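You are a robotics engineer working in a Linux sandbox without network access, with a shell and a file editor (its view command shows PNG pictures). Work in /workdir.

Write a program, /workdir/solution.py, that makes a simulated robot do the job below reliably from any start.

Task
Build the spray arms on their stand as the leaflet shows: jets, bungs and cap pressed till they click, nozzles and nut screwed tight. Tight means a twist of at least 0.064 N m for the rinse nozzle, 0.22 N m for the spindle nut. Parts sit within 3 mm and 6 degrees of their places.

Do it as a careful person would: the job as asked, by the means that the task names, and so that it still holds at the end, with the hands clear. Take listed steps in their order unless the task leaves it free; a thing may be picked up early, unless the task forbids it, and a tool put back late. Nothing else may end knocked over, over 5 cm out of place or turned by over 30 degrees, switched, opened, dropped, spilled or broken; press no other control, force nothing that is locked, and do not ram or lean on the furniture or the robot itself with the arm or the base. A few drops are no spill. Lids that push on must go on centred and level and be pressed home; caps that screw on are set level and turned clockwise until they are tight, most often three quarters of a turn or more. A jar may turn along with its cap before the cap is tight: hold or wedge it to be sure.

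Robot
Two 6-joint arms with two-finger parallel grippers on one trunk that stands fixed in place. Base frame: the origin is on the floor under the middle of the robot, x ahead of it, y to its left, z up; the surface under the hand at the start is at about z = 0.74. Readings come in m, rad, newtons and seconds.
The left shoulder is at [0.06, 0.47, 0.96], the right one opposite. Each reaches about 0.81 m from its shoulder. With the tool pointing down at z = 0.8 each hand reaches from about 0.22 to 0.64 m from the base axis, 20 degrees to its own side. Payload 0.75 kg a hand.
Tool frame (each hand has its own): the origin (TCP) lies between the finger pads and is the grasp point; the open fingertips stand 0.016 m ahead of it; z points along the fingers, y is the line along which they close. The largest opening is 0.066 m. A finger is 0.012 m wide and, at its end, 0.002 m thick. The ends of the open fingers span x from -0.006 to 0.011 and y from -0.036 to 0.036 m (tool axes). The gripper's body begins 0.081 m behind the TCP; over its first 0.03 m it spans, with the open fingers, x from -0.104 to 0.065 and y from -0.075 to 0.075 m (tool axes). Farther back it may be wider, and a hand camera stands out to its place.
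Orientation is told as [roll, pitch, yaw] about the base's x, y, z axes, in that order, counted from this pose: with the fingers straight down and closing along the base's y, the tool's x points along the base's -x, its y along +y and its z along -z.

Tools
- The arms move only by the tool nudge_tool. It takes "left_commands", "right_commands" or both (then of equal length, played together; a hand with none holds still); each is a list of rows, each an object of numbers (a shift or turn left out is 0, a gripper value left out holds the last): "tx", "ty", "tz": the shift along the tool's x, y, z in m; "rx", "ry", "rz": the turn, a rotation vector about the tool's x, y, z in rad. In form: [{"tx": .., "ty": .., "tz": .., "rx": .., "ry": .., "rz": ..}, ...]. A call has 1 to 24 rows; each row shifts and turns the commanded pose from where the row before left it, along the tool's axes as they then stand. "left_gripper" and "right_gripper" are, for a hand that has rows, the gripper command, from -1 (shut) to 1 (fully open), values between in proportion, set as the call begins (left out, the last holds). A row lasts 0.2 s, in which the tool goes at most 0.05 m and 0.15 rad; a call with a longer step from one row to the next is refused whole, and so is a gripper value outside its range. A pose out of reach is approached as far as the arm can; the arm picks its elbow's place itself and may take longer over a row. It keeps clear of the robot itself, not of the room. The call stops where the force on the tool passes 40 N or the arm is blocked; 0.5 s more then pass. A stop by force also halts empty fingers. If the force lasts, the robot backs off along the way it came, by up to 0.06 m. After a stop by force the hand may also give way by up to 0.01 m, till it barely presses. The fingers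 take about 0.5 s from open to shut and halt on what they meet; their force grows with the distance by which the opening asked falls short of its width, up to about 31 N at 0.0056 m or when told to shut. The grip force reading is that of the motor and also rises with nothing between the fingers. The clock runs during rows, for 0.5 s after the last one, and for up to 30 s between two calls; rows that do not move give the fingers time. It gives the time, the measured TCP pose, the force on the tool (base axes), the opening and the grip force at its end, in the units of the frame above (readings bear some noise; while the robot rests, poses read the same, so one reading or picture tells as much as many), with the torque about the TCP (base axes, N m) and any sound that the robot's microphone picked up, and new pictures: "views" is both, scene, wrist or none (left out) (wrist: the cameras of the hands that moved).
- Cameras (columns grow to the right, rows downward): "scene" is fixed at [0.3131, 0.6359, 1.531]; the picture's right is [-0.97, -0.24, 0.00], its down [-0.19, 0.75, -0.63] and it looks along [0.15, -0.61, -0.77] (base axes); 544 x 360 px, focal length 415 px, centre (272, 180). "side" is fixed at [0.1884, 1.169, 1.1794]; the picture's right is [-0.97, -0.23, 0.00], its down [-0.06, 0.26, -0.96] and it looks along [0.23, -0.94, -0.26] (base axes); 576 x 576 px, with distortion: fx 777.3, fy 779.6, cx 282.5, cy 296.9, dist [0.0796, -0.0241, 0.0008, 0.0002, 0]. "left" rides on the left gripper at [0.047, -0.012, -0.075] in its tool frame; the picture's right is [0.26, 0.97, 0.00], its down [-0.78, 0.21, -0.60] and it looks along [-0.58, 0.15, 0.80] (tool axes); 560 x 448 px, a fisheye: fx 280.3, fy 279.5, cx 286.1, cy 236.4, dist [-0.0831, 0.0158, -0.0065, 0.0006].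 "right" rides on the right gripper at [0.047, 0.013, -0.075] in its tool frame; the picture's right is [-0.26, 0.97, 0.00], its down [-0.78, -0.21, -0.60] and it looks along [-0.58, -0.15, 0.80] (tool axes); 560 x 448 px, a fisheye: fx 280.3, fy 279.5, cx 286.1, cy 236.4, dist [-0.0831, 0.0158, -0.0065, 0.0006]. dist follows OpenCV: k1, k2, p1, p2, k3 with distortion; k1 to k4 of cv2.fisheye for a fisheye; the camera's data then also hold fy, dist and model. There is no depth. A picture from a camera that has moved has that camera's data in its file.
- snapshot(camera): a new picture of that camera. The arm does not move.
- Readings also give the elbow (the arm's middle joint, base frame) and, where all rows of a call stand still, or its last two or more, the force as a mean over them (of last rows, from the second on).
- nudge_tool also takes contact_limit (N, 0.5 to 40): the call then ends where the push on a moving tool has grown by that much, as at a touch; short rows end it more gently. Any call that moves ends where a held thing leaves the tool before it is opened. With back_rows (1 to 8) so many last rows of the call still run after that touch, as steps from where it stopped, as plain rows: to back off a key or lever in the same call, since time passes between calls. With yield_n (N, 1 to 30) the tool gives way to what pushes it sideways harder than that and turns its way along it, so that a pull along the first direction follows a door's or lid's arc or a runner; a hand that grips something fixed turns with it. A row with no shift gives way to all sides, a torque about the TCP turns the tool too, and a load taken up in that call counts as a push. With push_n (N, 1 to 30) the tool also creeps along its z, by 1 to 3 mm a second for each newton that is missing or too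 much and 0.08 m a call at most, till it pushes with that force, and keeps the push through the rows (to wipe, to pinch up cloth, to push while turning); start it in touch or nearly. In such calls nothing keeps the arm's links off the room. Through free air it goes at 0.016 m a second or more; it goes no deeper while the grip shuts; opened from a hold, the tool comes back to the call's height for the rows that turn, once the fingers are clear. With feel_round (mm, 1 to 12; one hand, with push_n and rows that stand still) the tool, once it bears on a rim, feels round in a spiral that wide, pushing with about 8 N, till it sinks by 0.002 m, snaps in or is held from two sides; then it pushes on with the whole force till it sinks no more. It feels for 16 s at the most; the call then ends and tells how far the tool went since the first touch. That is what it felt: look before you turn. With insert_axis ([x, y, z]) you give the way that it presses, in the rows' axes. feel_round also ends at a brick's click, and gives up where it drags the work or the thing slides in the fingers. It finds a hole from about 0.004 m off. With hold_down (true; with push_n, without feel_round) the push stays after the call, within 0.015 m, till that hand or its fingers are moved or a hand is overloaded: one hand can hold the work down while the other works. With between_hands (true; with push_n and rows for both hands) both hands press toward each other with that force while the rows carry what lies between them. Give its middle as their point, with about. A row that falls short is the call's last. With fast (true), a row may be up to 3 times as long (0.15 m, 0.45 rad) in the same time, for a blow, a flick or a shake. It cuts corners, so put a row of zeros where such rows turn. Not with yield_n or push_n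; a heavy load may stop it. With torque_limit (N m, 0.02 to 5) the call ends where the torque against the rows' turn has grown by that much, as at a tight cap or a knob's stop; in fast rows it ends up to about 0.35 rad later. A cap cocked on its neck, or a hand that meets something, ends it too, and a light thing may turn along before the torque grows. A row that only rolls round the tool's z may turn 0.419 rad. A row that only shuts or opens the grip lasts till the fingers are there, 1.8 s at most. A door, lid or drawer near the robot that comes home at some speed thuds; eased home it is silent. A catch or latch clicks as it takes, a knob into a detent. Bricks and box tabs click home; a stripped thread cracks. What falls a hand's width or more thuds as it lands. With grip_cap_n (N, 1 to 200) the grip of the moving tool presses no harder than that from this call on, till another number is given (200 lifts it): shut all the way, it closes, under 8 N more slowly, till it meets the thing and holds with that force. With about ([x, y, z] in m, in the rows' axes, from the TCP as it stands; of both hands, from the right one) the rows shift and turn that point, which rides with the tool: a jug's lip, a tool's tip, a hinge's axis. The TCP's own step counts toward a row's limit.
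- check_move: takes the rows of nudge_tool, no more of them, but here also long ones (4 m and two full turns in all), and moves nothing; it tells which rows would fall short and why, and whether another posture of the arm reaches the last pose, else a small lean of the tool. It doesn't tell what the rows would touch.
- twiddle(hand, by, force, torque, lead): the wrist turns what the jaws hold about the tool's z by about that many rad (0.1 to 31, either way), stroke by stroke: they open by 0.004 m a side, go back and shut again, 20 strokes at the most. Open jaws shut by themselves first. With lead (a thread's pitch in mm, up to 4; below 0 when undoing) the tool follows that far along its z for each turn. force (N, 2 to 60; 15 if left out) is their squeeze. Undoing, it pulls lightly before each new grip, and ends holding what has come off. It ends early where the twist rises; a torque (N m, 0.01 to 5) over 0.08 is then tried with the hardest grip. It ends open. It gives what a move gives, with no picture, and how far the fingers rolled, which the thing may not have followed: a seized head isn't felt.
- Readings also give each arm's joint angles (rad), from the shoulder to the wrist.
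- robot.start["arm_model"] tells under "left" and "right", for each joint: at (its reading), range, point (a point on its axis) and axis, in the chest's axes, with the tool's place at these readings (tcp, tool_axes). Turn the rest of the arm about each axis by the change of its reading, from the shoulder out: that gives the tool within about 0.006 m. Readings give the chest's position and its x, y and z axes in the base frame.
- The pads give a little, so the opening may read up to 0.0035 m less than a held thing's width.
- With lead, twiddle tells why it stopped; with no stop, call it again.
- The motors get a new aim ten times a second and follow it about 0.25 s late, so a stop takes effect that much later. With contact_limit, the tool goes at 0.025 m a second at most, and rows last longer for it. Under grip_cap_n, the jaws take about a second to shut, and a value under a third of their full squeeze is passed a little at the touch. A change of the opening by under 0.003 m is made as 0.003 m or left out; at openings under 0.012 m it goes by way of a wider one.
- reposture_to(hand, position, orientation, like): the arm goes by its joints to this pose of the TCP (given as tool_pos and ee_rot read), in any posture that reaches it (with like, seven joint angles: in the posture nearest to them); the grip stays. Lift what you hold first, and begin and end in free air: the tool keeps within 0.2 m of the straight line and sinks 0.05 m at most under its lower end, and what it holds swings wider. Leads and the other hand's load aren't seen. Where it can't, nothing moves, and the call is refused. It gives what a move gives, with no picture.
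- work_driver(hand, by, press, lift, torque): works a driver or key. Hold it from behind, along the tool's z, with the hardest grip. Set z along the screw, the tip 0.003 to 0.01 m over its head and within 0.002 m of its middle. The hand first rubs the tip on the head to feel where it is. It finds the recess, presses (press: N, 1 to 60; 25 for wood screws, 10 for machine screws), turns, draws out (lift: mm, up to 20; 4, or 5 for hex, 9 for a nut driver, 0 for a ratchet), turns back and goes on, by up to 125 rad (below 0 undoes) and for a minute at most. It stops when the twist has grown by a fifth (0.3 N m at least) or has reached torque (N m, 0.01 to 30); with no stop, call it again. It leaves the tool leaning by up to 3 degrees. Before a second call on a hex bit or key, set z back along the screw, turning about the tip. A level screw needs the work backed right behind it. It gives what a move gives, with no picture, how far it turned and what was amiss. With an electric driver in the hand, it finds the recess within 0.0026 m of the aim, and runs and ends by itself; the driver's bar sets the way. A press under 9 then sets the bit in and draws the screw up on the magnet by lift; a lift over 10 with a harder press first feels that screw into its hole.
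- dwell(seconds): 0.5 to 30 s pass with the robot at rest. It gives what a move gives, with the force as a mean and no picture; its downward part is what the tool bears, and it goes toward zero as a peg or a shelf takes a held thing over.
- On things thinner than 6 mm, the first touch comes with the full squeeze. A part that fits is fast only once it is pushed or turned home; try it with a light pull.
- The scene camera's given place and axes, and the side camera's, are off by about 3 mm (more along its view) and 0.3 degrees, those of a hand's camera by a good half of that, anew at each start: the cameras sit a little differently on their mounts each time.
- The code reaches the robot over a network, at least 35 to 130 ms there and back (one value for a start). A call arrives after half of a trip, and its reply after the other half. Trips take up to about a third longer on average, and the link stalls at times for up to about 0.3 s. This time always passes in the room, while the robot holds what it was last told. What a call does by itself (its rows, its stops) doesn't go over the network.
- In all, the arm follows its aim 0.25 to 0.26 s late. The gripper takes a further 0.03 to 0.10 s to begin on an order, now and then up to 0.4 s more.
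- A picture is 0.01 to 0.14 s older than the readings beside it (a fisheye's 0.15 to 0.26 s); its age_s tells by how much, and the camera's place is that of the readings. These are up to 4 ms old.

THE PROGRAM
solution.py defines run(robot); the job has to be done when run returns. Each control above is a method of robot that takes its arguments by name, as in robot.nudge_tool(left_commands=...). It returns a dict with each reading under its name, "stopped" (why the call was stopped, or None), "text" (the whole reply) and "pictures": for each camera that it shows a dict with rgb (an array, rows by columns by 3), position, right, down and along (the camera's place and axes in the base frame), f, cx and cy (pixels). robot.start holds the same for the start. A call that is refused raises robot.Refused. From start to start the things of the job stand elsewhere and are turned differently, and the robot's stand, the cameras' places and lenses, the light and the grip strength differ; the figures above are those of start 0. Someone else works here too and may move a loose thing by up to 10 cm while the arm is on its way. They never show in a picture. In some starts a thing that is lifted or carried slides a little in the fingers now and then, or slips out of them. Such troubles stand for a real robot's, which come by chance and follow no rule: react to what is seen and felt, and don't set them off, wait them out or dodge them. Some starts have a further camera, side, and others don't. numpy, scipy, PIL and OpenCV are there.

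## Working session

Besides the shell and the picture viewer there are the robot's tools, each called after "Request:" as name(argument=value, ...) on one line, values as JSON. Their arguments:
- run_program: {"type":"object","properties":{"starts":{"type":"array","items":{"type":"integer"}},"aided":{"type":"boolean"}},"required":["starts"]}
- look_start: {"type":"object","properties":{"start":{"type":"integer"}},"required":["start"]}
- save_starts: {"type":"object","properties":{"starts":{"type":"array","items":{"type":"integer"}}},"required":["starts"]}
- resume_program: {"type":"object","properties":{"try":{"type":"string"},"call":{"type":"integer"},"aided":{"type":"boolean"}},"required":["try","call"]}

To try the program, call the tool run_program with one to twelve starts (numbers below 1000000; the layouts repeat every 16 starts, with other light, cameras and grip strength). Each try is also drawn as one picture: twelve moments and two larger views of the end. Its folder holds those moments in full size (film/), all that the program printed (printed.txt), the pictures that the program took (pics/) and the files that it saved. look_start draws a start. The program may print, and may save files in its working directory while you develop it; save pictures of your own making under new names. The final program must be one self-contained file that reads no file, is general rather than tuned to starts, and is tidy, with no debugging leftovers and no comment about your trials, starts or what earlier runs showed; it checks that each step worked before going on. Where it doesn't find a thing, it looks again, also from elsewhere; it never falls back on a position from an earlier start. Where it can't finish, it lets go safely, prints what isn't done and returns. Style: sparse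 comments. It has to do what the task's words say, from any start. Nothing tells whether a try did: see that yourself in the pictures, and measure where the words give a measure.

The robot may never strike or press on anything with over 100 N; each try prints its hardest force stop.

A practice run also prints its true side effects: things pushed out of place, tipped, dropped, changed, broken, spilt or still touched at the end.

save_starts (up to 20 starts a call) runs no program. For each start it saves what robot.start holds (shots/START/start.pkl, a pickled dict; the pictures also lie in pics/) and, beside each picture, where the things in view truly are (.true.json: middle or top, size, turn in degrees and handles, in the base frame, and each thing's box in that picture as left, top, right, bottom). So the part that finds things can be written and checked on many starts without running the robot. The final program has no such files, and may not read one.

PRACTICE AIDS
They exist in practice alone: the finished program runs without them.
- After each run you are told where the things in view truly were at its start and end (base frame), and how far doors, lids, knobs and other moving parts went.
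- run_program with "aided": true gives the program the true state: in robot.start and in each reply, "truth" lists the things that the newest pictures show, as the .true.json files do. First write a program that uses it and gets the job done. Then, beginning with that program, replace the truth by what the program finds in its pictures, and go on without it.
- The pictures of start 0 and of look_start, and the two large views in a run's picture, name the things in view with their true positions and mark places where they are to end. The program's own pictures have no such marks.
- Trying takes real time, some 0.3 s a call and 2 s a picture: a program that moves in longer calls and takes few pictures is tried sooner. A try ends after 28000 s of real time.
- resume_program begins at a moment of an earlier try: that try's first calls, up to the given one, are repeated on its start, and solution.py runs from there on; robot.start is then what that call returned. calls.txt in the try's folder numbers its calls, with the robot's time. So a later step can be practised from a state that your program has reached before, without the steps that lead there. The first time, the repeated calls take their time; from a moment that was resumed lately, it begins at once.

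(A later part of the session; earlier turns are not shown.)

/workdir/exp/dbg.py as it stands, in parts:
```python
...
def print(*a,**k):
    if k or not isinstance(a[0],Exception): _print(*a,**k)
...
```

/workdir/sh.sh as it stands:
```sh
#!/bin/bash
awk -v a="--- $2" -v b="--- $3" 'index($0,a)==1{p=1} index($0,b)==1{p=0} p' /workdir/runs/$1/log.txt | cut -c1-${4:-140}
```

```bash
cd /workdir && cat src/c_eye.py; ./sh.sh 028_start5 s003 s008 170; 
```

```text
FINGER = [np.array(piece) * MM for piece in (
    [(8.4, 0, 15.7), (-1.6, 0, 15.7), (8.4, 2.2, 15.7), (-1.6, 2.2, 15.7), (-26.5, 7, -54), (-26.5, 24, -54),
     (18.5, 5.4, -36), (17.5, 22.5, -31), (19, 6, -62), (19, 24, -62)],
    [(x, y, z) for y in (5.5, 24.5) for x, z in ((18, -35), (23, -39.5), (25.5, -45), (25, -52), (20, -58), (20, -85),
                                                   (-25, -85), (-25, -60))])]


class Eye:
    """A picture and its camera, whose pose is T. room tells each pixel's distance from what the camera can't see."""

    def __init__(self, picture, T):
        self.rgb, self.T = picture["rgb"], T
        self.k = picture["dist"] if picture.get("model") == "fisheye" else None
        self.f = np.array([picture["f"], picture.get("fy", picture["f"])])
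        self.c = np.array([picture["cx"], picture["cy"]])
        self.size = np.array(self.rgb.shape[1::-1])
        tone = cv2.GaussianBlur(255 * ((self.rgb.astype(np.float32) + 6) / 261) ** 0.7, (0, 0), 0.6)
        self.tone = np.round(tone).astype(np.uint8)
        self.distances = None
        self.mask([])

    def mask(self, solids):
        """Shuts out the picture's rim and convex solids, given by their corners in the camera's frame."""
        seen = np.full(self.rgb.shape[:2], self.k is None, np.uint8)
        cv2.circle(seen, np.round(self.c).astype(int).tolist(), int(0.985 * self.f[0]), 1, -1)
        seen[:2], seen[-2:], seen[:, :2], seen[:, -2:] = 0, 0, 0, 0
        t = np.linspace(0, 1, 12, endpoint=False)[None, :, None]
        for C in solids:
            C = C / np.maximum(C[:, 2:], 2 * MM) * (1, 1, 0) + EZ
            hull = unit(C[cv2.convexHull(C[:, :2].astype(np.float32), returnPoints=False)[:, 0]])
            outline = (hull[:, None] * (1 - t) + np.roll(hull, -1, 0)[:, None] * t).reshape(-1, 3)
            cv2.fillPoly(seen, [np.round(self.pixels(outline)).astype(np.int32)], 0)
        self.room = np.minimum(cv2.distanceTransform(seen, cv2.DIST_L2, 3), 255).astype(np.uint8)

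    def pixels(self, C):
        if self.k is None:
            return C[..., :2] / np.maximum(C[..., 2:], MM) * self.f + self.c
        r = np.hypot(C[..., 0], C[..., 1]) + 1e-12
        t = np.arctan2(r, C[..., 2])
        return C[..., :2] * (t * self.stretch(np.minimum(t, 1.5)) / r)[..., None] * self.f + self.c

    def stretch(self, t):
        t2, k = t * t, self.k
        return 1 + t2 * (k[0] + t2 * (k[1] + t2 * (k[2] + t2 * k[3])))

    def project(self, P):
        return self.pixels(apply(inv(self.T), np.atleast_2d(P)))

    def rays(self, uv):
        d = (np.atleast_2d(uv) - self.c) / self.f
        r = np.hypot(d[:, 0], d[:, 1]) + 1e-12
        t = np.arctan(r)
        for _ in range(0 if self.k is None else 8):
            t = r / self.stretch(np.minimum(t, 1.5))
        return np.c_[d * (np.sin(t) / r)[:, None], np.cos(t)]

    def on_level(self, uv, z):
        d = self.rays(uv) @ self.T[:3, :3].T
        return self.T[:3, 3] + d * ((z - self.T[2, 3]) / np.minimum(d[:, 2], -1e-3))[:, None]

    @staticmethod
    def sample(image, uv):
        uv = np.asarray(uv, np.float32)
        found = cv2.remap(image, uv.reshape(len(uv), -1, 2), None, cv2.INTER_LINEAR)
        return found.reshape(uv.shape[:-1] + image.shape[2:]).astype(np.float32)

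    def clear(self, uv, margin=3.0):
        return self.sample(self.room, uv) > margin if len(uv) else np.zeros(0, bool)

    def edge_distances(self):
        """For eight edge directions, each pixel's distance in tenths from the nearest such edge."""
        if self.distances is None:
            smooth = cv2.GaussianBlur(self.tone.astype(np.float32), (0, 0), 0.8)
            gx, gy = cv2.Sobel(smooth, cv2.CV_32F, 1, 0), cv2.Sobel(smooth, cv2.CV_32F, 0, 1)
            best = (gx * gx + gy * gy).argmax(2)[..., None]
            gx, gy = (np.take_along_axis(g, best, 2)[..., 0] for g in (gx, gy))
            edge = cv2.Canny(gx.astype(np.int16), gy.astype(np.int16), 22, 48, L2gradient=True) > 0
            edge &= self.room > 2
            angle = np.arctan2(gy, gx)
            self.distances = np.zeros((8,) + edge.shape, np.uint8)
            for k in range(8):
                free = np.ones(edge.shape, np.uint8)
                free[edge] = np.abs(wrap(angle[edge] - k * np.pi / 8, np.pi)) > 0.3
                self.distances[k] = np.minimum(10 * cv2.distanceTransform(free, cv2.DIST_L2, 3), 255)
        return self.distances

    def crossings(self, uv, normal, reach):
        """Offsets along the normals at which the colour changes most, and how strongly."""
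        s = np.arange(-reach - 1, reach + 1.01, 0.5)
        line = uv[:, None] + normal[:, None] * s[None, :, None]
        side = (normal[:, ::-1] * (-1, 1))[:, None]
        profile = sum(self.sample(self.tone, line + k * side) for k in (-1, 0, 1)) / 3
        g = norm(profile[:, 2:] - profile[:, :-2], axis=2)
        a, b, c = g[:, :-2], g[:, 1:-1], g[:, 2:]
        peak = np.where((b >= a) & (b > c) & (self.sample(self.room, line[:, 2:-2]) > 1.5), b, 0)
        top = np.argsort(-peak, 1)[:, :3]
        offset = s[2:-2] + 0.25 * (a - c) / np.minimum(a - 2 * b + c, -1e-6)
        return np.take_along_axis(offset, top, 1), np.take_along_axis(peak, top, 1)


class Sight:
    """The visible edges of a shape in a picture; pose(x) is the shape's pose in the camera's frame."""

    def __init__(self, eye, shape, pose, covers=lambda x: ()):
        self.eye, self.shape, self.pose, self.covers = eye, shape, pose, covers

    def select(self, x):
        T = self.pose(x)
        origin = inv(T)[:3, 3]
        P, D, W = self.shape.edges(origin)
        C = apply(T, P)
        uv = self.eye.pixels(C)
        keep = self.eye.clear(uv) & (C[:, 2] > 5 * MM)
        keep[keep] = ~self.shape.hides(origin, P[keep])
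        for shape, U in self.covers(x):
            U = inv(U)
            keep[keep] = ~shape.hides(U[:3, 3], apply(U, C[keep]), 0.6 * MM)
        t = self.eye.pixels(apply(T, P + 1e-4 * D)) - uv
        keep &= norm(t, axis=1) * norm(C, axis=1) > 0.15 * 1e-4 * self.eye.f[0]
        self.P, self.weight, self.normal = P[keep], W[keep], unit(t[keep])[:, ::-1] * (1, -1)
        return len(self.P)

    def pixels(self, x):
        return self.eye.pixels(apply(self.pose(x), self.P))

    def slopes(self, x, steps):
        uv = self.pixels(x)
        return uv, np.stack([(self.pixels(x + d) - uv) / norm(d) for d in np.diag(steps)], 2)


class Fit:
    """Lays the edges of shapes on pictures. The unknowns x start at zero and have the given spread."""

    def __init__(self, sights, spread):
        self.sights = sights
        self.prior = np.diag(np.square(spread)) if np.ndim(spread) == 1 else spread
        self.steps = np.full(len(self.prior), 1e-5)
        self.x = np.zeros(len(self.prior))
        self.cov, self.share, self.count, self.rms = self.prior, 0.0, 0, np.inf

    def search(self, rounds=2, tries=2500):
        """Rough search over the whole spread."""
        rng = np.random.default_rng(0)
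        information = np.linalg.inv(self.prior)
        root = np.linalg.cholesky(self.prior)
        for k in range(rounds):
            terms = []
            for s in self.sights:
                if s.select(self.x):
                    pick = rng.permutation(len(s.P))[:160]
                    uv, J = s.slopes(self.x, self.steps)
                    bins = np.round(np.arctan2(s.normal[:, 1], s.normal[:, 0]) * 8 / np.pi).astype(int) % 8
                    terms.append((s.eye, uv[pick], J[pick].astype(np.float32), bins[pick],
                                  s.weight[pick] * len(s.P) / len(pick)))
            if not terms:
                return self
            total = sum(t[4].sum() for t in terms)
            X = self.x + rng.standard_normal((tries, len(self.x))) @ root.T * (1.0 if k == 0 else 0.35)
            X[0] = self.x
            for cap in (9, 6, 4, 3, 2.5):
                cost = 0.0015 * np.einsum("ij,jk,ik->i", X, information, X)
                for eye, uv, J, bins, weight in terms:
                    at = uv[:, :, None] + 0.5 + J @ (X - self.x).T.astype(np.float32)
                    u = np.clip(at[:, 0], 0, eye.size[0] - 1).astype(int)
                    v = np.clip(at[:, 1], 0, eye.size[1] - 1).astype(int)
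                    d = np.minimum(eye.edge_distances()[bins[:, None], v, u] / (10 * cap), 1)
                    cost = cost + weight @ np.where(eye.room[v, u] > 2, d, 0.75) / total
                best = X[np.argsort(cost)[:25]]
                local = np.cov(best.T) + 0.002 * self.prior
                noise = rng.standard_normal((tries // 3, len(self.x))) @ np.linalg.cholesky(np.atleast_2d(local)).T
                X = np.vstack([best, best[rng.integers(0, 25, len(noise))] + 0.4 * noise])
            self.x = best[0]
        return self

    def refine(self, reaches=(5, 3, 2)):
        information = np.linalg.inv(self.prior)
        for reach in reaches:
            seen = [s for s in self.sights if s.select(self.x)]
            if not seen:
                self.share, self.count = 0.0, 0
                return self
            found = []
            for s in seen:
                uv, J = s.slopes(self.x, self.steps)
                found.append((np.einsum("ij,ijk->ik", s.normal, J), s.weight, *s.eye.crossings(uv, s.normal, reach)))
            J, weight, offset, strength = (np.concatenate(part) for part in zip(*found))
            rows, step = np.arange(len(J)), np.zeros(len(self.x))
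            for scale in np.geomspace(0.7 * reach, max(0.22 * reach, 0.5), 5):
                miss = offset - (J @ step)[:, None]
                pick = (np.minimum(strength, 60) / (1 + (miss / scale) ** 2)).argmax(1)
                r, g = miss[rows, pick], strength[rows, pick]
                w = weight * np.clip((g - 3) / 12, 0, 1) / (1 + (r / scale) ** 2) ** 2 / max(scale, 0.8) ** 2
                H = J.T @ (J * w[:, None]) + information
                step = step + np.linalg.solve(H, J.T @ (w * r) - information @ (self.x + step))
            self.x = self.x + step
            hit = (np.abs(r) < 1.0) & (g > 5)
            self.cov, self.count = np.linalg.inv(H), int(hit.sum())
            self.share = float(weight @ hit / weight.sum())
            self.rms = float(np.sqrt(np.mean(r[hit] ** 2))) if hit.any() else np.inf
            self.hits = np.split(hit, np.cumsum([len(s.P) for s in seen])[:-1])
            for s, h in zip(seen, self.hits):
                s.hit = h
        return self


--- s003 call 44 t 136 cpu 28
inspect ring(440,-218,753 t0 h0 tr0)  @44 136s
  -> [spacer(321,-194,752 t0 h0 tr1)] lost
--- s004 call 47 t 147 cpu 29
search   @47 147s
  stand stand(405,8,743 t0 h-3 tr1) trays [tray(441,-281,742 t0 h-0 tr1),tray(435,260,742 t0 h5 tr1)]
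  wide arm(431,313,752 t0 h4 tr1) narrow arm(440,-338,749 t0 h0 tr1) jet(362,265,750 t90 h153 tr1) jet(429,249,751 t90 h-103 tr1) jet(465,204,756 t0 h0 tr1) jet(414,199,7
examine L goal ring x0 z24  @68 226s
  fit#3 fit_stand 0.84 370 [ 0.7  0.  -0.4  0.1 -2.7  0.9 -0.7 -0.1  1. ] 
  fit#4 behold 0.15 6 [-0.1  0.1 -3.1 -3.2 -1.2  0. ] 
  fit#5 behold 0.40 16 [  -1.4    1.7   -7.4 -102.4 -164.5    0. ] 
  fit#6 fit_stand 0.83 337 [ 0.1 -0.4 -0.6  4.1 -1.4 -0.6 -0.2  0.4 -0.1] 
  fit#7 behold 0.22 8 [-0.1  0.1 -4.9  1.1 -1.  -0. ] 
  fit#8 behold 0.33 14 [  -2.2    0.8   -7.   -91.8 -209.2    0. ] 
  fit#9 fit_stand 0.87 420 [ 0.8  0.1  0.4  1.2  0.4  0.2 -0.8 -0.2  0.9] 
  fit#10 behold 0.26 10 [ 0.1  0.1 -3.1 -2.   1.6  0. ] 
  fit#11 behold 0.30 12 [  3.5   0.3  -7.5 -57.3 119.5  -0. ] 
  => filled False done False proud 0.0 []
--- s005 call 73 t 260 cpu 49
inspect ring(440,-272,753 t0 h-0 tr0)  @73 260s
  -> [spacer(321,-194,752 t0 h0 tr1)] lost
--- s006 call 77 t 274 cpu 50
search   @77 274s
  stand stand(405,8,743 t0 h-3 tr1) trays [tray(440,-281,742 t0 h-0 tr1),tray(435,261,742 t0 h4 tr1)]
  wide arm(431,313,752 t0 h4 tr1) narrow arm(440,-338,749 t0 h-0 tr1) jet(429,248,751 t90 h-102 tr1) jet(362,266,750 t90 h153 tr1) jet(365,196,755 t0 h-0 tr1) jet(464,203
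examine L goal ring x0 z24  @98 350s
  fit#12 fit_stand 0.86 390 [ 0.5 -0.6 -0.4  0.8  0.2 -1.1 -0.6  0.6 -0.7] 
  fit#13 behold 0.21 8 [-0.1 -0.1 -5.3  0.2  0.9 -0. ] 
  fit#14 behold 0.28 12 [  -1.3   -2.1   -6.4  184.3 -174.    -0. ] 
  fit#15 fit_stand 0.85 404 [ 0.9 -0.5  0.4 -0.7  0.2 -1.3 -1.   0.4  0.8] 
  fit#16 behold 0.20 8 [ 0.1 -0.  -2.  -0.5  0.7  0. ] 
  fit#17 behold 0.39 18 [  0.2  -3.4  -2.  308.9 110.1   0. ] 
  fit#18 fit_stand 0.88 407 [-0.4  0.2 -0.3  3.5 -1.1  0.2  0.4 -0.2 -0.4] 
  fit#19 behold 0.23 9 [-0.1  0.1 -4.8 -1.8 -1.5  0. ] 
  fit#20 behold 0.39 17 [  -1.5    2.2   -6.  -203.1 -115.    -0. ] 
  => filled False done False proud 0.0 []
--- s007 call 102 t 388 cpu 73
search   @102 388s
  stand stand(404,10,743 t0 h-3 tr1) trays [tray(441,-281,742 t0 h-0 tr1),tray(433,260,742 t0 h5 tr1)]
  wide arm(430,313,752 t1 h4 tr1) narrow arm(440,-338,749 t0 h-0 tr1) jet(362,265,751 t90 h153 tr1) jet(428,247,752 t90 h-104 tr1) jet(465,204,755 t0 h-0 tr1) jet(421,398
```

```bash
cd /workdir && ./sh.sh 028_start8 s060 s063 170; echo ======; ./sh.sh 028_start15 s041 s044 170; ls runs/028_start15 | head -30; ls runs/028_start15/pics | wc -l
```

```text
--- s060 call 877 t 1994 cpu 139
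pick R ring(489,-173,753 t0 h0 tr1) 1  @877 1994s
  fit#157 pick 0.26 19 [-3.8  1.9 -0.2  7.   2.8  0. ] 
  -> False [491,-171,801 y60 t5] cost 0.1
--- s061 call 879 t 2002 cpu 139
inspect ring(489,-173,753 t0 h0 tr0)  @879 2002s
  -> [nut(618,-108,746 t0 h-0 tr1)] lost
--- s062 call 881 t 2011 cpu 141
search   @881 2011s
  stand stand(387,2,743 t0 h6 tr1) trays [tray(492,-233,742 t0 h-1 tr1),tray(432,281,742 t0 h8 tr1)]
  cap(608,-256,751 t0 h0 tr1) nut(618,-108,746 t0 h-0 tr1) ring(719,297,746 t0 h-0 tr0)
examine L goal ring x0 z84  @902 2091s
  fit#158 fit_stand 0.86 842 [-0.  -0.2  0.3  2.3  1.1  0.4  0.   0.2 -1.1] [ 0.   0.5 -0.3  3.5  0.4  0.4 -0.4 -5.1]
  fit#159 behold 0.20 13 [ 0.3 -0.1 -0.   5.5  7.  -0. ] 
  fit#160 behold 0.27 17 [  4.3  -0.1  -2.6 371.2 210.1  -0. ] 
  fit#161 fit_stand 0.90 1130 [-0.  -0.1 -0.1  2.3  3.3  0.6  0.   0.1 -1.7] [ 0.2  0.5 -0.7  4.4  0.7  0.6 -0.5 -3.2]
  fit#162 behold 0.31 20 [ 0.1  0.1  3.8 -1.6  3.4  0. ] 
  fit#163 behold 0.42 25 [ -0.2   0.7   2.1 302.2 122.5  -0. ] 
  fit#164 fit_stand 0.88 1148 [ 0.   0.1  0.7 -0.2 -1.7 -1.1 -0.  -0.1  2.1] [ 0.2  0.9 -0.3  1.2  0.7  0.3 -0.5 -5.4]
  fit#165 behold 0.20 13 [ 0.1 -0.1  0.1  3.4  1.3  0. ] 
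  fit#166 behold 0.34 21 [   1.7   -4.5    3.4   31.3 -170.8   -0. ] 
  => filled False done False proud 0.0 [([389.0, 7.0, 768.0], 0, 77.0)]
======
--- s041 call 784 t 1711 cpu 103
pick R ring(539,-323,752 t0 h-0 tr1) 0  @784 1711s
  fit#148 pick 0.96 70 [-0.3 -0.1 -0.1 -4.7 -4.9 -0. ] 
  settle [-0.9  0.2 -1.5] [-1.1 -1.7 -0.4] [-1.5 -0.7 -1.1] [ 0.2 -0.5 -1.3]
  grip 22.0 w23.7 g7 F[-1. -0.  5.]
  !! Trouble the fingers missed the ring
recover   @790 1725s
  grip 32.7 w32.3 g0 F[-2. -0. -0.]
--- s042 call 793 t 1728 cpu 104
inspect ring(541,-320,748 t0 h0 tr0)  @793 1728s
  -> [nut(732,-319,746 t0 h-0 tr1)] lost
--- s043 call 795 t 1735 cpu 105
search   @795 1735s
  stand stand(421,-89,743 t0 h76 tr1) trays [tray(536,-388,742 t0 h-1 tr1),tray(548,170,742 t0 h2 tr1)]
  cap(597,-380,750 t0 h-0 tr1) nut(733,-320,746 t0 h-0 tr1) ring(644,507,745 t10 h0 tr0)
examine R goal ring x0 z84  @815 1812s
  fit#149 fit_stand 0.84 892 [ 0.6  0.2 -0.1 -5.4 -0.3 -0.1 -0.4  0.5  1.4] [  0.3   0.2  -0.5  -3.6   0.1  -0.   -0.4 -10.4]
  fit#150 behold 0.27 17 [-0.   0.   0.3 -0.  -1.1 -0. ] 
  fit#151 behold 0.37 23 [  1.4   0.2   0.5 -82.5  23.    0. ] 
  fit#152 fit_stand 0.85 806 [ 1.1  0.1  1.2 -6.3  3.9  0.2 -0.4  1.  -4.7] [ 0.4  0.3 -0.4 -2.5 -0.1  0.2 -0.4 -4.9]
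  fit#153 behold 0.24 11 [-0.2  0.  -6.4  1.9 -2.  -0. ] 
  fit#154 behold 0.46 27 [ 0.9  2.2  7.3 20.2 68.   0. ] 
  fit#155 fit_stand 0.86 1128 [-0.4 -0.1  0.4 -0.2 -3.1 -1.9  0.2 -0.4  2.5] [ 0.1  0.4 -0.5 -6.8  0.1  0.1 -0.4 -9.1]
  fit#156 behold 0.29 19 [-0.1  0.1  1.3 -2.2 -2.7  0. ] 
  fit#157 behold 0.28 18 [ -0.4   1.3   1.6  39.4 147.9  -0. ] 
  => filled False done False proud 0.0 [([418.0, -85.0, 768.0], 0, 99.0)]
calls.txt
f010_behold.jpg
f016_behold.jpg
f022_behold.jpg
f028_behold.jpg
f034_behold.jpg
f040_behold.jpg
f041_behold.jpg
f043_behold.jpg
f052_behold.jpg
f061_behold.jpg
f064_behold.jpg
f073_check_held.jpg
f077_behold.jpg
f089_behold.jpg
f091_check_held.jpg
f096_behold.jpg
f102_behold.jpg
f108_behold.jpg
f111_behold.jpg
f117_behold.jpg
f120_behold.jpg
f126_behold.jpg
f138_behold.jpg
f144_behold.jpg
f147_behold.jpg
f150_behold.jpg
f151_behold.jpg
f153_behold.jpg
f154_behold.jpg
498
```

```bash
cd /workdir && ls runs/028_start15/pics | tail -150 | head -30; grep -n "^ *78[0-9]\|^ *79[0-9]" runs/028_start15/calls.txt | cut -c1-200; ls runs/028_start8/pics | tail -20; ls runs/028_start5/pics | head -70 | tr '\n' ' '
```

```text
905_right.json
905_right.png
906_right.json
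906_right.png
907_right.json
907_right.png
908_right.json
908_right.png
909_right.json
909_right.png
910_right.json
910_right.png
911_right.json
911_right.png
913_right.json
913_right.png
915_right.json
915_right.png
916_right.json
916_right.png
919_right.json
919_right.png
920_right.json
920_right.png
921_right.json
921_right.png
922_right.json
922_right.png
923_right.json
923_right.png
780:780 1704.3 s nudge_tool
781:781 1706.3 s nudge_tool
782:782 1707.3 s nudge_tool
783:783 1708.5 s nudge_tool
784:784 1711.2 s nudge_tool
785:785 1716.4 s nudge_tool
786:786 1718.7 s nudge_tool
787:787 1720.5 s nudge_tool
788:788 1722.5 s nudge_tool
789:789 1724.3 s nudge_tool
790:790 1725.3 s nudge_tool
791:791 1726.1 s reposture_to
792:792 1727.1 s nudge_tool
793:793 1728.3 s nudge_tool
794:794 1729.9 s nudge_tool
795:795 1734.8 s nudge_tool
796:796 1739.7 s nudge_tool
797:797 1742.7 s nudge_tool
798:798 1748.3 s nudge_tool
799:799 1749.7 s nudge_tool
987_right.json
987_right.png
989_right.json
989_right.png
990_right.json
990_right.png
991_right.json
991_right.png
992_right.json
992_right.png
993_right.json
993_right.png
994_right.json
994_right.png
995_right.json
995_right.png
997_left.json
997_left.png
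998_left.json
998_left.png
000_left.json 000_left.png 000_right.json 000_right.png 000_scene.json 000_scene.png 000_side.json 000_side.png 002_left.json 002_left.png 004_right.json 004_right.png 006_left.json 006_left.png 007_left.json 007_left.png 011_left.json 011_left.png 012_left.json 012_left.png 014_left.json 014_left.png 015_left.json 015_left.png 017_left.json 017_left.png 018_left.json 018_left.png 020_left.json 020_left.png 023_right.json 023_right.png 025_right.json 025_right.png 028_right.json 028_right.png 029_right.json 029_right.png 030_right.json 030_right.png 032_right.json 032_right.png 033_right.json 033_right.png 035_right.json 035_right.png 036_right.json 036_right.png 039_left.json 039_left.png 060_left.json 060_left.png 062_right.json 062_right.png 064_right.json 064_right.png 065_right.json 065_right.png 067_right.json 067_right.png 070_right.json 070_right.png 071_right.json 071_right.png 072_right.json 072_right.png 074_right.json 074_right.png 075_right.json 075_right.png 
```

```bash
cd /workdir && cat > mont.py <<'E'
import sys,cv2,numpy as np
out=sys.argv[1]; cols=int(sys.argv[2]); ims=[]
for f in sys.argv[3:]:
    im=cv2.imread(f if f.startswith('/') or f.startswith('runs') else 'runs/'+f)
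    if im is None: print('no',f); continue
    s=min(560/im.shape[1],448/im.shape[0]); im=cv2.resize(im,None,fx=s,fy=s); c=np.zeros((448,560,3),np.uint8); c[:im.shape[0],:im.shape[1]]=im
    cv2.putText(c,f[-32:],(4,14),0,.5,(0,255,255),1); ims.append(c)
while len(ims)%cols: ims.append(ims[0]*0)
cv2.imwrite(out,np.vstack([np.hstack(ims[i:i+cols]) for i in range(0,len(ims),cols)]))
E
ls runs/028_start15/pics/7[89]*png runs/028_start8/pics/8[78]*png runs/028_start5/pics/04*png | sed 's/runs.//' | tr '\n' ' '
python3 mont.py /tmp/m.png 3 028_start15/pics/785_right.png 028_start15/pics/794_right.png 028_start15/pics/795_right.png 028_start8/pics/879_right.png 028_start8/pics/880_right.png 028_start8/pics/881_right.png 028_start5/pics/046_right.png 028_start5/pics/047_right.png 028_start5/pics/076_right.png
```

```text
028_start8/pics/870_right.png 028_start8/pics/871_right.png 028_start8/pics/874_right.png 028_start8/pics/876_right.png 028_start8/pics/883_right.png 028_start8/pics/886_left.png no 028_start15/pics/785_right.png
no 028_start15/pics/794_right.png
no 028_start15/pics/795_right.png
no 028_start8/pics/879_right.png
no 028_start8/pics/880_right.png
no 028_start8/pics/881_right.png
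no 028_start5/pics/046_right.png
no 028_start5/pics/047_right.pngls: cannot access 'runs/028_start15/pics/7[89]*png': No such file or directory
ls: cannot access 'runs/028_start5/pics/04*png': No such file or directory
[ WARN:0@0.016] global loadsave.cpp:275 findDecoder imread_('runs/028_start15/pics/785_right.png'): can't open/read file: check file path/integrity
[ WARN:0@0.016] global loadsave.cpp:275 findDecoder imread_('runs/028_start15/pics/794_right.png'): can't open/read file: check file path/integrity
[ WARN:0@0.016] global loadsave.cpp:275 findDecoder imread_('runs/028_start15/pics/795_right.png'): can't open/read file: check file path/integrity
[ WARN:0@0.016] global loadsave.cpp:275 findDecoder imread_('runs/028_start8/pics/879_right.png'): can't open/read file: check file path/integrity
[ WARN:0@0.016] global loadsave.cpp:275 findDecoder imread_('runs/028_start8/pics/880_right.png'): can't open/read file: check file path/integrity
[ WARN:0@0.016] global loadsave.cpp:275 findDecoder imread_('runs/028_start8/pics/881_right.png'): can't open/read file: check file path/integrity
[ WARN:0@0.016] global loadsave.cpp:275 findDecoder imread_('runs/028_start5/pics/046_right.png'): can't open/read file: check file path/integrity
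[ WARN:0@0.016] global loadsave.cpp:275 findDecoder imread_('runs/028_start5/pics/047_right.png'): can't open/read file: check file path/integrity
```

View /tmp/m.png

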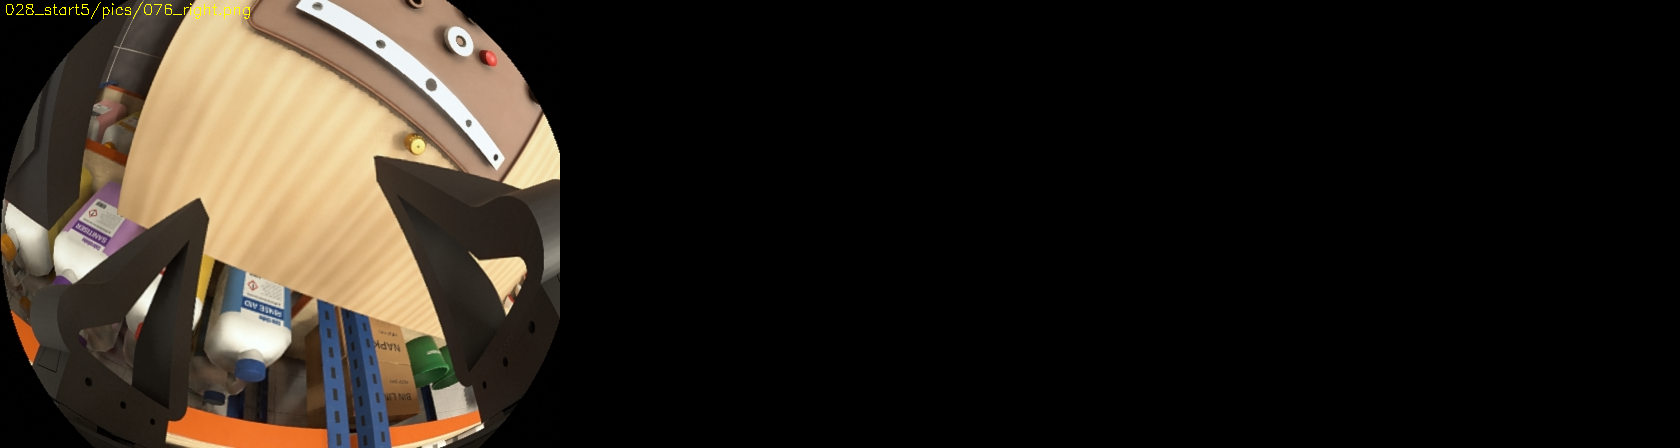

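```bash
cd /workdir && cat runs/028_start15/pics/905_right.json | head -c 700; echo; ls runs/028_start15/pics/*png | sed 's/.*pics.//;s/.png//' | tr '\n' ' ' | tail -c 1500; wc -l runs/028_start15/calls.txt; head -8 runs/028_start15/calls.txt
```

```text
{"position": [0.4464, -0.1399, 0.9655], "right": [-0.1106, 0.9899, 0.0884], "down": [0.5923, -0.0058, 0.8058], "along": [0.7981, 0.1415, -0.5856], "f": 280.3, "cx": 286.1, "cy": 236.4, "fy": 279.5, "dist": [-0.0831, 0.0158, -0.0065, 0.0006], "model": "fisheye", "age_s": 0.225}
65_right 369_right 370_right 379_right 380_right 384_right 386_right 394_right 395_right 399_right 400_right 407_right 410_right 465_right 466_right 470_right 472_right 479_right 482_right 536_right 537_right 543_right 544_right 550_right 552_right 594_right 606_right 619_right 631_right 644_right 655_right 665_right 675_right 684_right 760_right 762_right 767_right 768_right 776_right 779_right 847_right 848_right 857_right 858_right 859_right 860_right 862_right 863_right 864_right 865_right 866_right 867_right 868_right 871_left 872_left 873_left 874_left 875_left 876_left 877_left 878_left 879_left 881_right 882_right 884_right 886_left 887_left 889_left 890_left 891_left 893_left 894_left 895_left 896_left 897_left 898_left 900_right 901_right 903_right 904_right 905_right 906_right 907_right 908_right 909_right 910_right 911_right 913_right 915_right 916_right 919_right 920_right 921_right 922_right 923_right 924_right 925_right 927_left 928_left 929_left 930_left 931_left 932_left 933_left 934_left 935_left 937_right 938_right 940_right 942_left 944_left 946_left 947_left 948_left 949_left 950_left 951_left 952_left 953_left 954_left 956_right 957_right 958_right 959_right 960_right 961_right 962_right 963_right 964_right 965_right 966_right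 968_right 969_right 971_right 972_right 973_right 975_right 976_right 977_right 978_right 979_right 980_right 981_right 983_left 984_left 985_left 986_left 987_left 988_left 989_left 990_left 991_left 993_right 994_right 996_right 929 runs/028_start15/calls.txt
1 0.9 s reposture_to
2 3.7 s nudge_tool
3 4.9 s reposture_to
4 7.1 s nudge_tool
5 12.2 s nudge_tool
6 14.2 s nudge_tool
7 16.1 s nudge_tool
8 19.5 s nudge_tool
```

```bash
cd /workdir && ls runs/028_start8/pics/*png | sed 's/.*pics.//;s/.png//' | tr '\n' ' ' | tail -c 1500;echo; ls runs/028_start5/pics/*png | sed 's/.*pics.//;s/.png//' | tr '\n' ' ' | head -c 600; python3 mont.py /tmp/m.png 3 028_start15/pics/{848,857,858}_right.png 028_start5/pics/{062,064,065}_right.png
```

```text
left 185_left 187_left 188_left 194_left 196_left 201_left 202_left 203_left 205_left 206_left 207_left 212_left 215_left 219_left 220_left 221_left 225_left 227_left 237_left 239_left 242_left 244_left 249_left 250_left 252_left 255_left 258_left 267_left 268_left 269_left 270_left 271_left 273_left 274_left 275_left 280_left 282_left 301_left 318_left 334_left 336_left 347_left 348_left 351_left 353_left 358_left 360_left 361_left 364_left 366_left 371_left 372_left 374_left 377_left 379_left 394_left 397_right 401_right 402_right 410_right 411_right 415_right 416_right 426_right 427_right 428_right 429_right 432_right 433_right 441_right 443_right 490_right 504_right 517_right 530_right 542_right 554_right 565_right 575_right 596_right 608_right 620_right 630_right 695_right 699_right 703_right 704_right 711_right 713_right 766_right 768_right 771_right 772_right 776_right 777_right 778_right 782_right 784_right 794_right 797_left 854_left 856_right 862_right 864_right 868_right 870_right 871_right 874_right 876_right 883_right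 886_left 941_left 943_right 944_right 945_right 946_right 947_right 949_right 950_right 951_right 952_right 953_right 954_right 956_right 958_left 959_left 961_left 962_left 963_left 964_left 965_left 966_left 967_left 968_left 969_left 971_left 972_left 973_left 974_left 975_left 977_left 978_left 979_left 980_left 982_left 983_left 984_left 986_right 987_right 989_right 990_right 991_right 992_right 993_right 994_right 995_right 997_left 998_left 
000_left 000_right 000_scene 000_side 002_left 004_right 006_left 007_left 011_left 012_left 014_left 015_left 017_left 018_left 020_left 023_right 025_right 028_right 029_right 030_right 032_right 033_right 035_right 036_right 039_left 060_left 062_right 064_right 065_right 067_right 070_right 071_right 072_right 074_right 075_right 076_right 078_right 080_left 082_left 084_left 086_left 087_left 088_left 089_left 091_left 092_left 093_left 096_left 098_left 102_right 103_right 105_right 106_right 108_right 110_right 111_right 112_right 113_right 114_right 116_right 118_left 119_left 122_left
```

View /tmp/m.png

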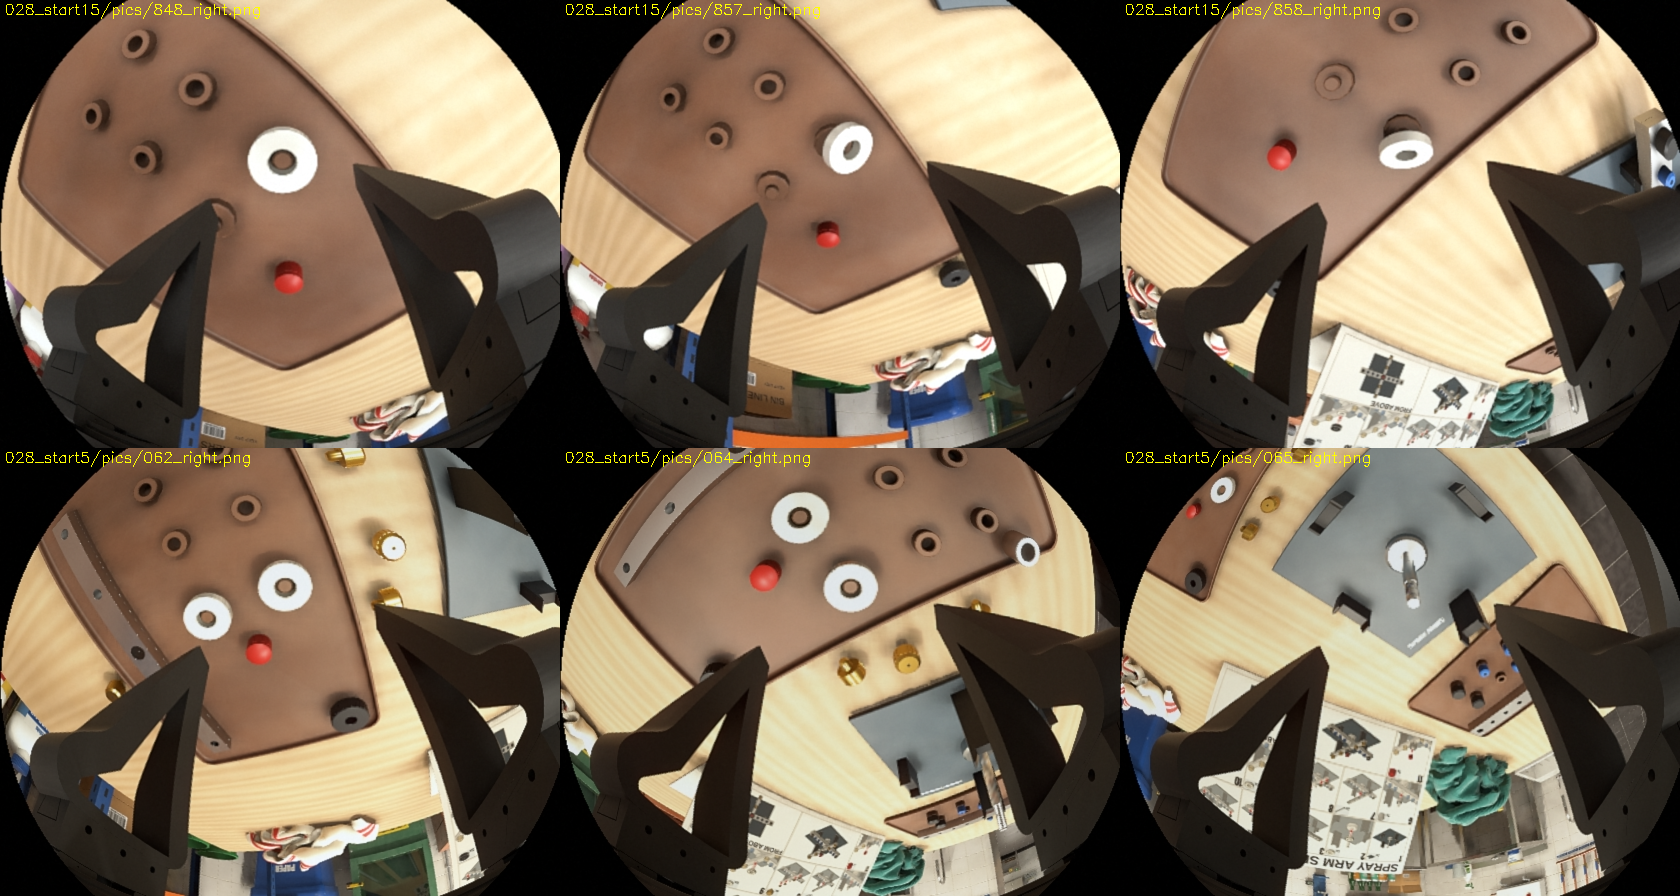

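```bash
cd /workdir && grep -n "^pick\|^set_down\|^search" runs/028_start8/log.txt | cut -c1-110 | awk 'NR<4 || NR>20'; grep -h -A4 "^pick . ring" runs/028_start*/log.txt | grep "settle\|grip" | paste - - | awk '{print $(NF-9),$(NF-8),$(NF-7),$(NF-6),$(NF-5),$(NF-4),$(NF-3),$(NF-2),$(NF-1),$NF}'
```

```text
35:pick R ring(488,-228,753 t0 h0 tr1) 4  @48 139s
55:pick L wide arm(492,379,752 t0 h-0 tr1) 0  @62 172s
78:pick L jet(467,266,755 t0 h0 tr1) 0  @80 219s
375:set_down L [bung(384,372,755 t90 h90 tr0)]  @305 772s
383:pick L bung(382,389,751 t180 h0 tr2) 28  @313 795s
389:set_down L [bung(432,364,755 t90 h90 tr0)]  @317 807s
398:pick L bung(433,364,754 t90 h90 tr2) 9  @325 834s
427:pick R spacer(490,-103,748 t0 h0 tr1) 2  @346 878s
447:pick R narrow arm(487,-292,749 t0 h-1 tr1) 70  @361 911s
470:pick R nozzle(388,-252,753 t0 h0 tr1) 0  @378 956s
759:pick R nozzle(391,-345,748 t0 h0 tr1) 0  @637 1482s
837:pick R nozzle(379,-195,752 t90 h108 tr1) 73  @706 1620s
843:set_down R [nozzle(400,-276,754 t90 h150 tr0)]  @711 1634s
851:pick R nozzle(400,-276,752 t90 h152 tr2) 10  @717 1650s
936:pick R nozzle(460,-184,752 t90 h-19 tr2) 73  @792 1805s
942:set_down R [nozzle(400,-276,754 t90 h150 tr0)]  @800 1826s
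950:pick R nozzle(403,-274,752 t90 h150 tr2) 10  @807 1848s
1031:pick R ring(489,-173,753 t0 h0 tr1) 1  @877 1994s
1038:search   @881 2011s
1056:search   @908 2129s
1071:search   @934 2233s
1089:search   @962 2349s
1104:search   @988 2451s
0.4 -0.4 0.9] grip 22.0 w30.4 g27 F[-3. -2. 2.]
[-0. 0. -0.5] grip 22.0 w30.4 g26 F[-2. -1. 1.]
0.2 -0.9 0.4] grip 22.0 w30.3 g27 F[-2. -2. 2.]
-0.3 0. ] grip 22.0 w30.9 g30 F[-2. -1. 0.]
[-0.7 -0.2 0.4] grip 22.0 w30.4 g24 F[-1. -1. 1.]
[-0.8 -0.3 -0.8] grip 22.0 w30.4 g24 F[-1. 0. 2.]
[-0.4 0.7 0.7] grip 22.0 w30.2 g28 F[-1. -0. 1.]
0.2 -0.5 -1.3] grip 22.0 w23.7 g7 F[-1. -0. 5.]
[-0.9 0.2 -0.1] grip 22.0 w30.8 g26 F[-1. -1. 2.]
[-0.1 0.9 1.1] grip 22.0 w30.4 g26 F[-2. -1. 1.]
-0.3 -0. ] grip 22.0 w30.5 g26 F[-2. -1. 6.]
0.4 0.8 -0.3] grip 22.0 w30.5 g27 F[-2. -2. 2.]
0.2 -0.6 -0.4] grip 22.0 w30.9 g30 F[-3. -3. 4.]
[-0.5 -0.3 -0.9] grip 22.0 w30.3 g29 F[-2. -0. 2.]
[-0.2 0.7 0.4] grip 22.0 w30.8 g27 F[-3. -1. 0.]
[-0.3 0. 0.3] grip 22.0 w30.5 g28 F[-3. -1. 1.]
0.9 -0.1 0.9] grip 22.0 w30.8 g28 F[-1. -1. 3.]
[-0.7 -0.2 -0.7] grip 22.0 w30.8 g27 F[-2. -1. 2.]
[0.3 0.6 0.6] grip 22.0 w30.4 g28 F[-1. 0. 1.]
```

```bash
cd /workdir && ls *.py exp/
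```

```text
an1.py
an2.py
an3.py
an4.py
an5.py
an6.py
build.py
c1.py
c2.py
c3.py
c4.py
cal1.py
cal2.py
cal3.py
cal4.py
cal5.py
cal6.py
cal7.py
cal8.py
dev.py
ed.py
feas.py
fing.py
fing2.py
fing3.py
geo.py
kin.py
ld.py
lg.py
mont.py
p1.py
plot.py
solution.py
t1.py
t10.py
t11.py
t12.py
t13.py
t2.py
t3.py
t4.py
t5.py
t6.py
t7.py
t8.py
t9.py
tr.py
und.py
vis0.py
zoom.py

exp/:
common.py
dbg.py
e1.py
e10.py
e11.py
e12.py
e13.py
e14.py
e2.py
e3.py
e4.py
e5.py
e6.py
e7.py
e8.py
e9.py
s1.py
tools.py
```

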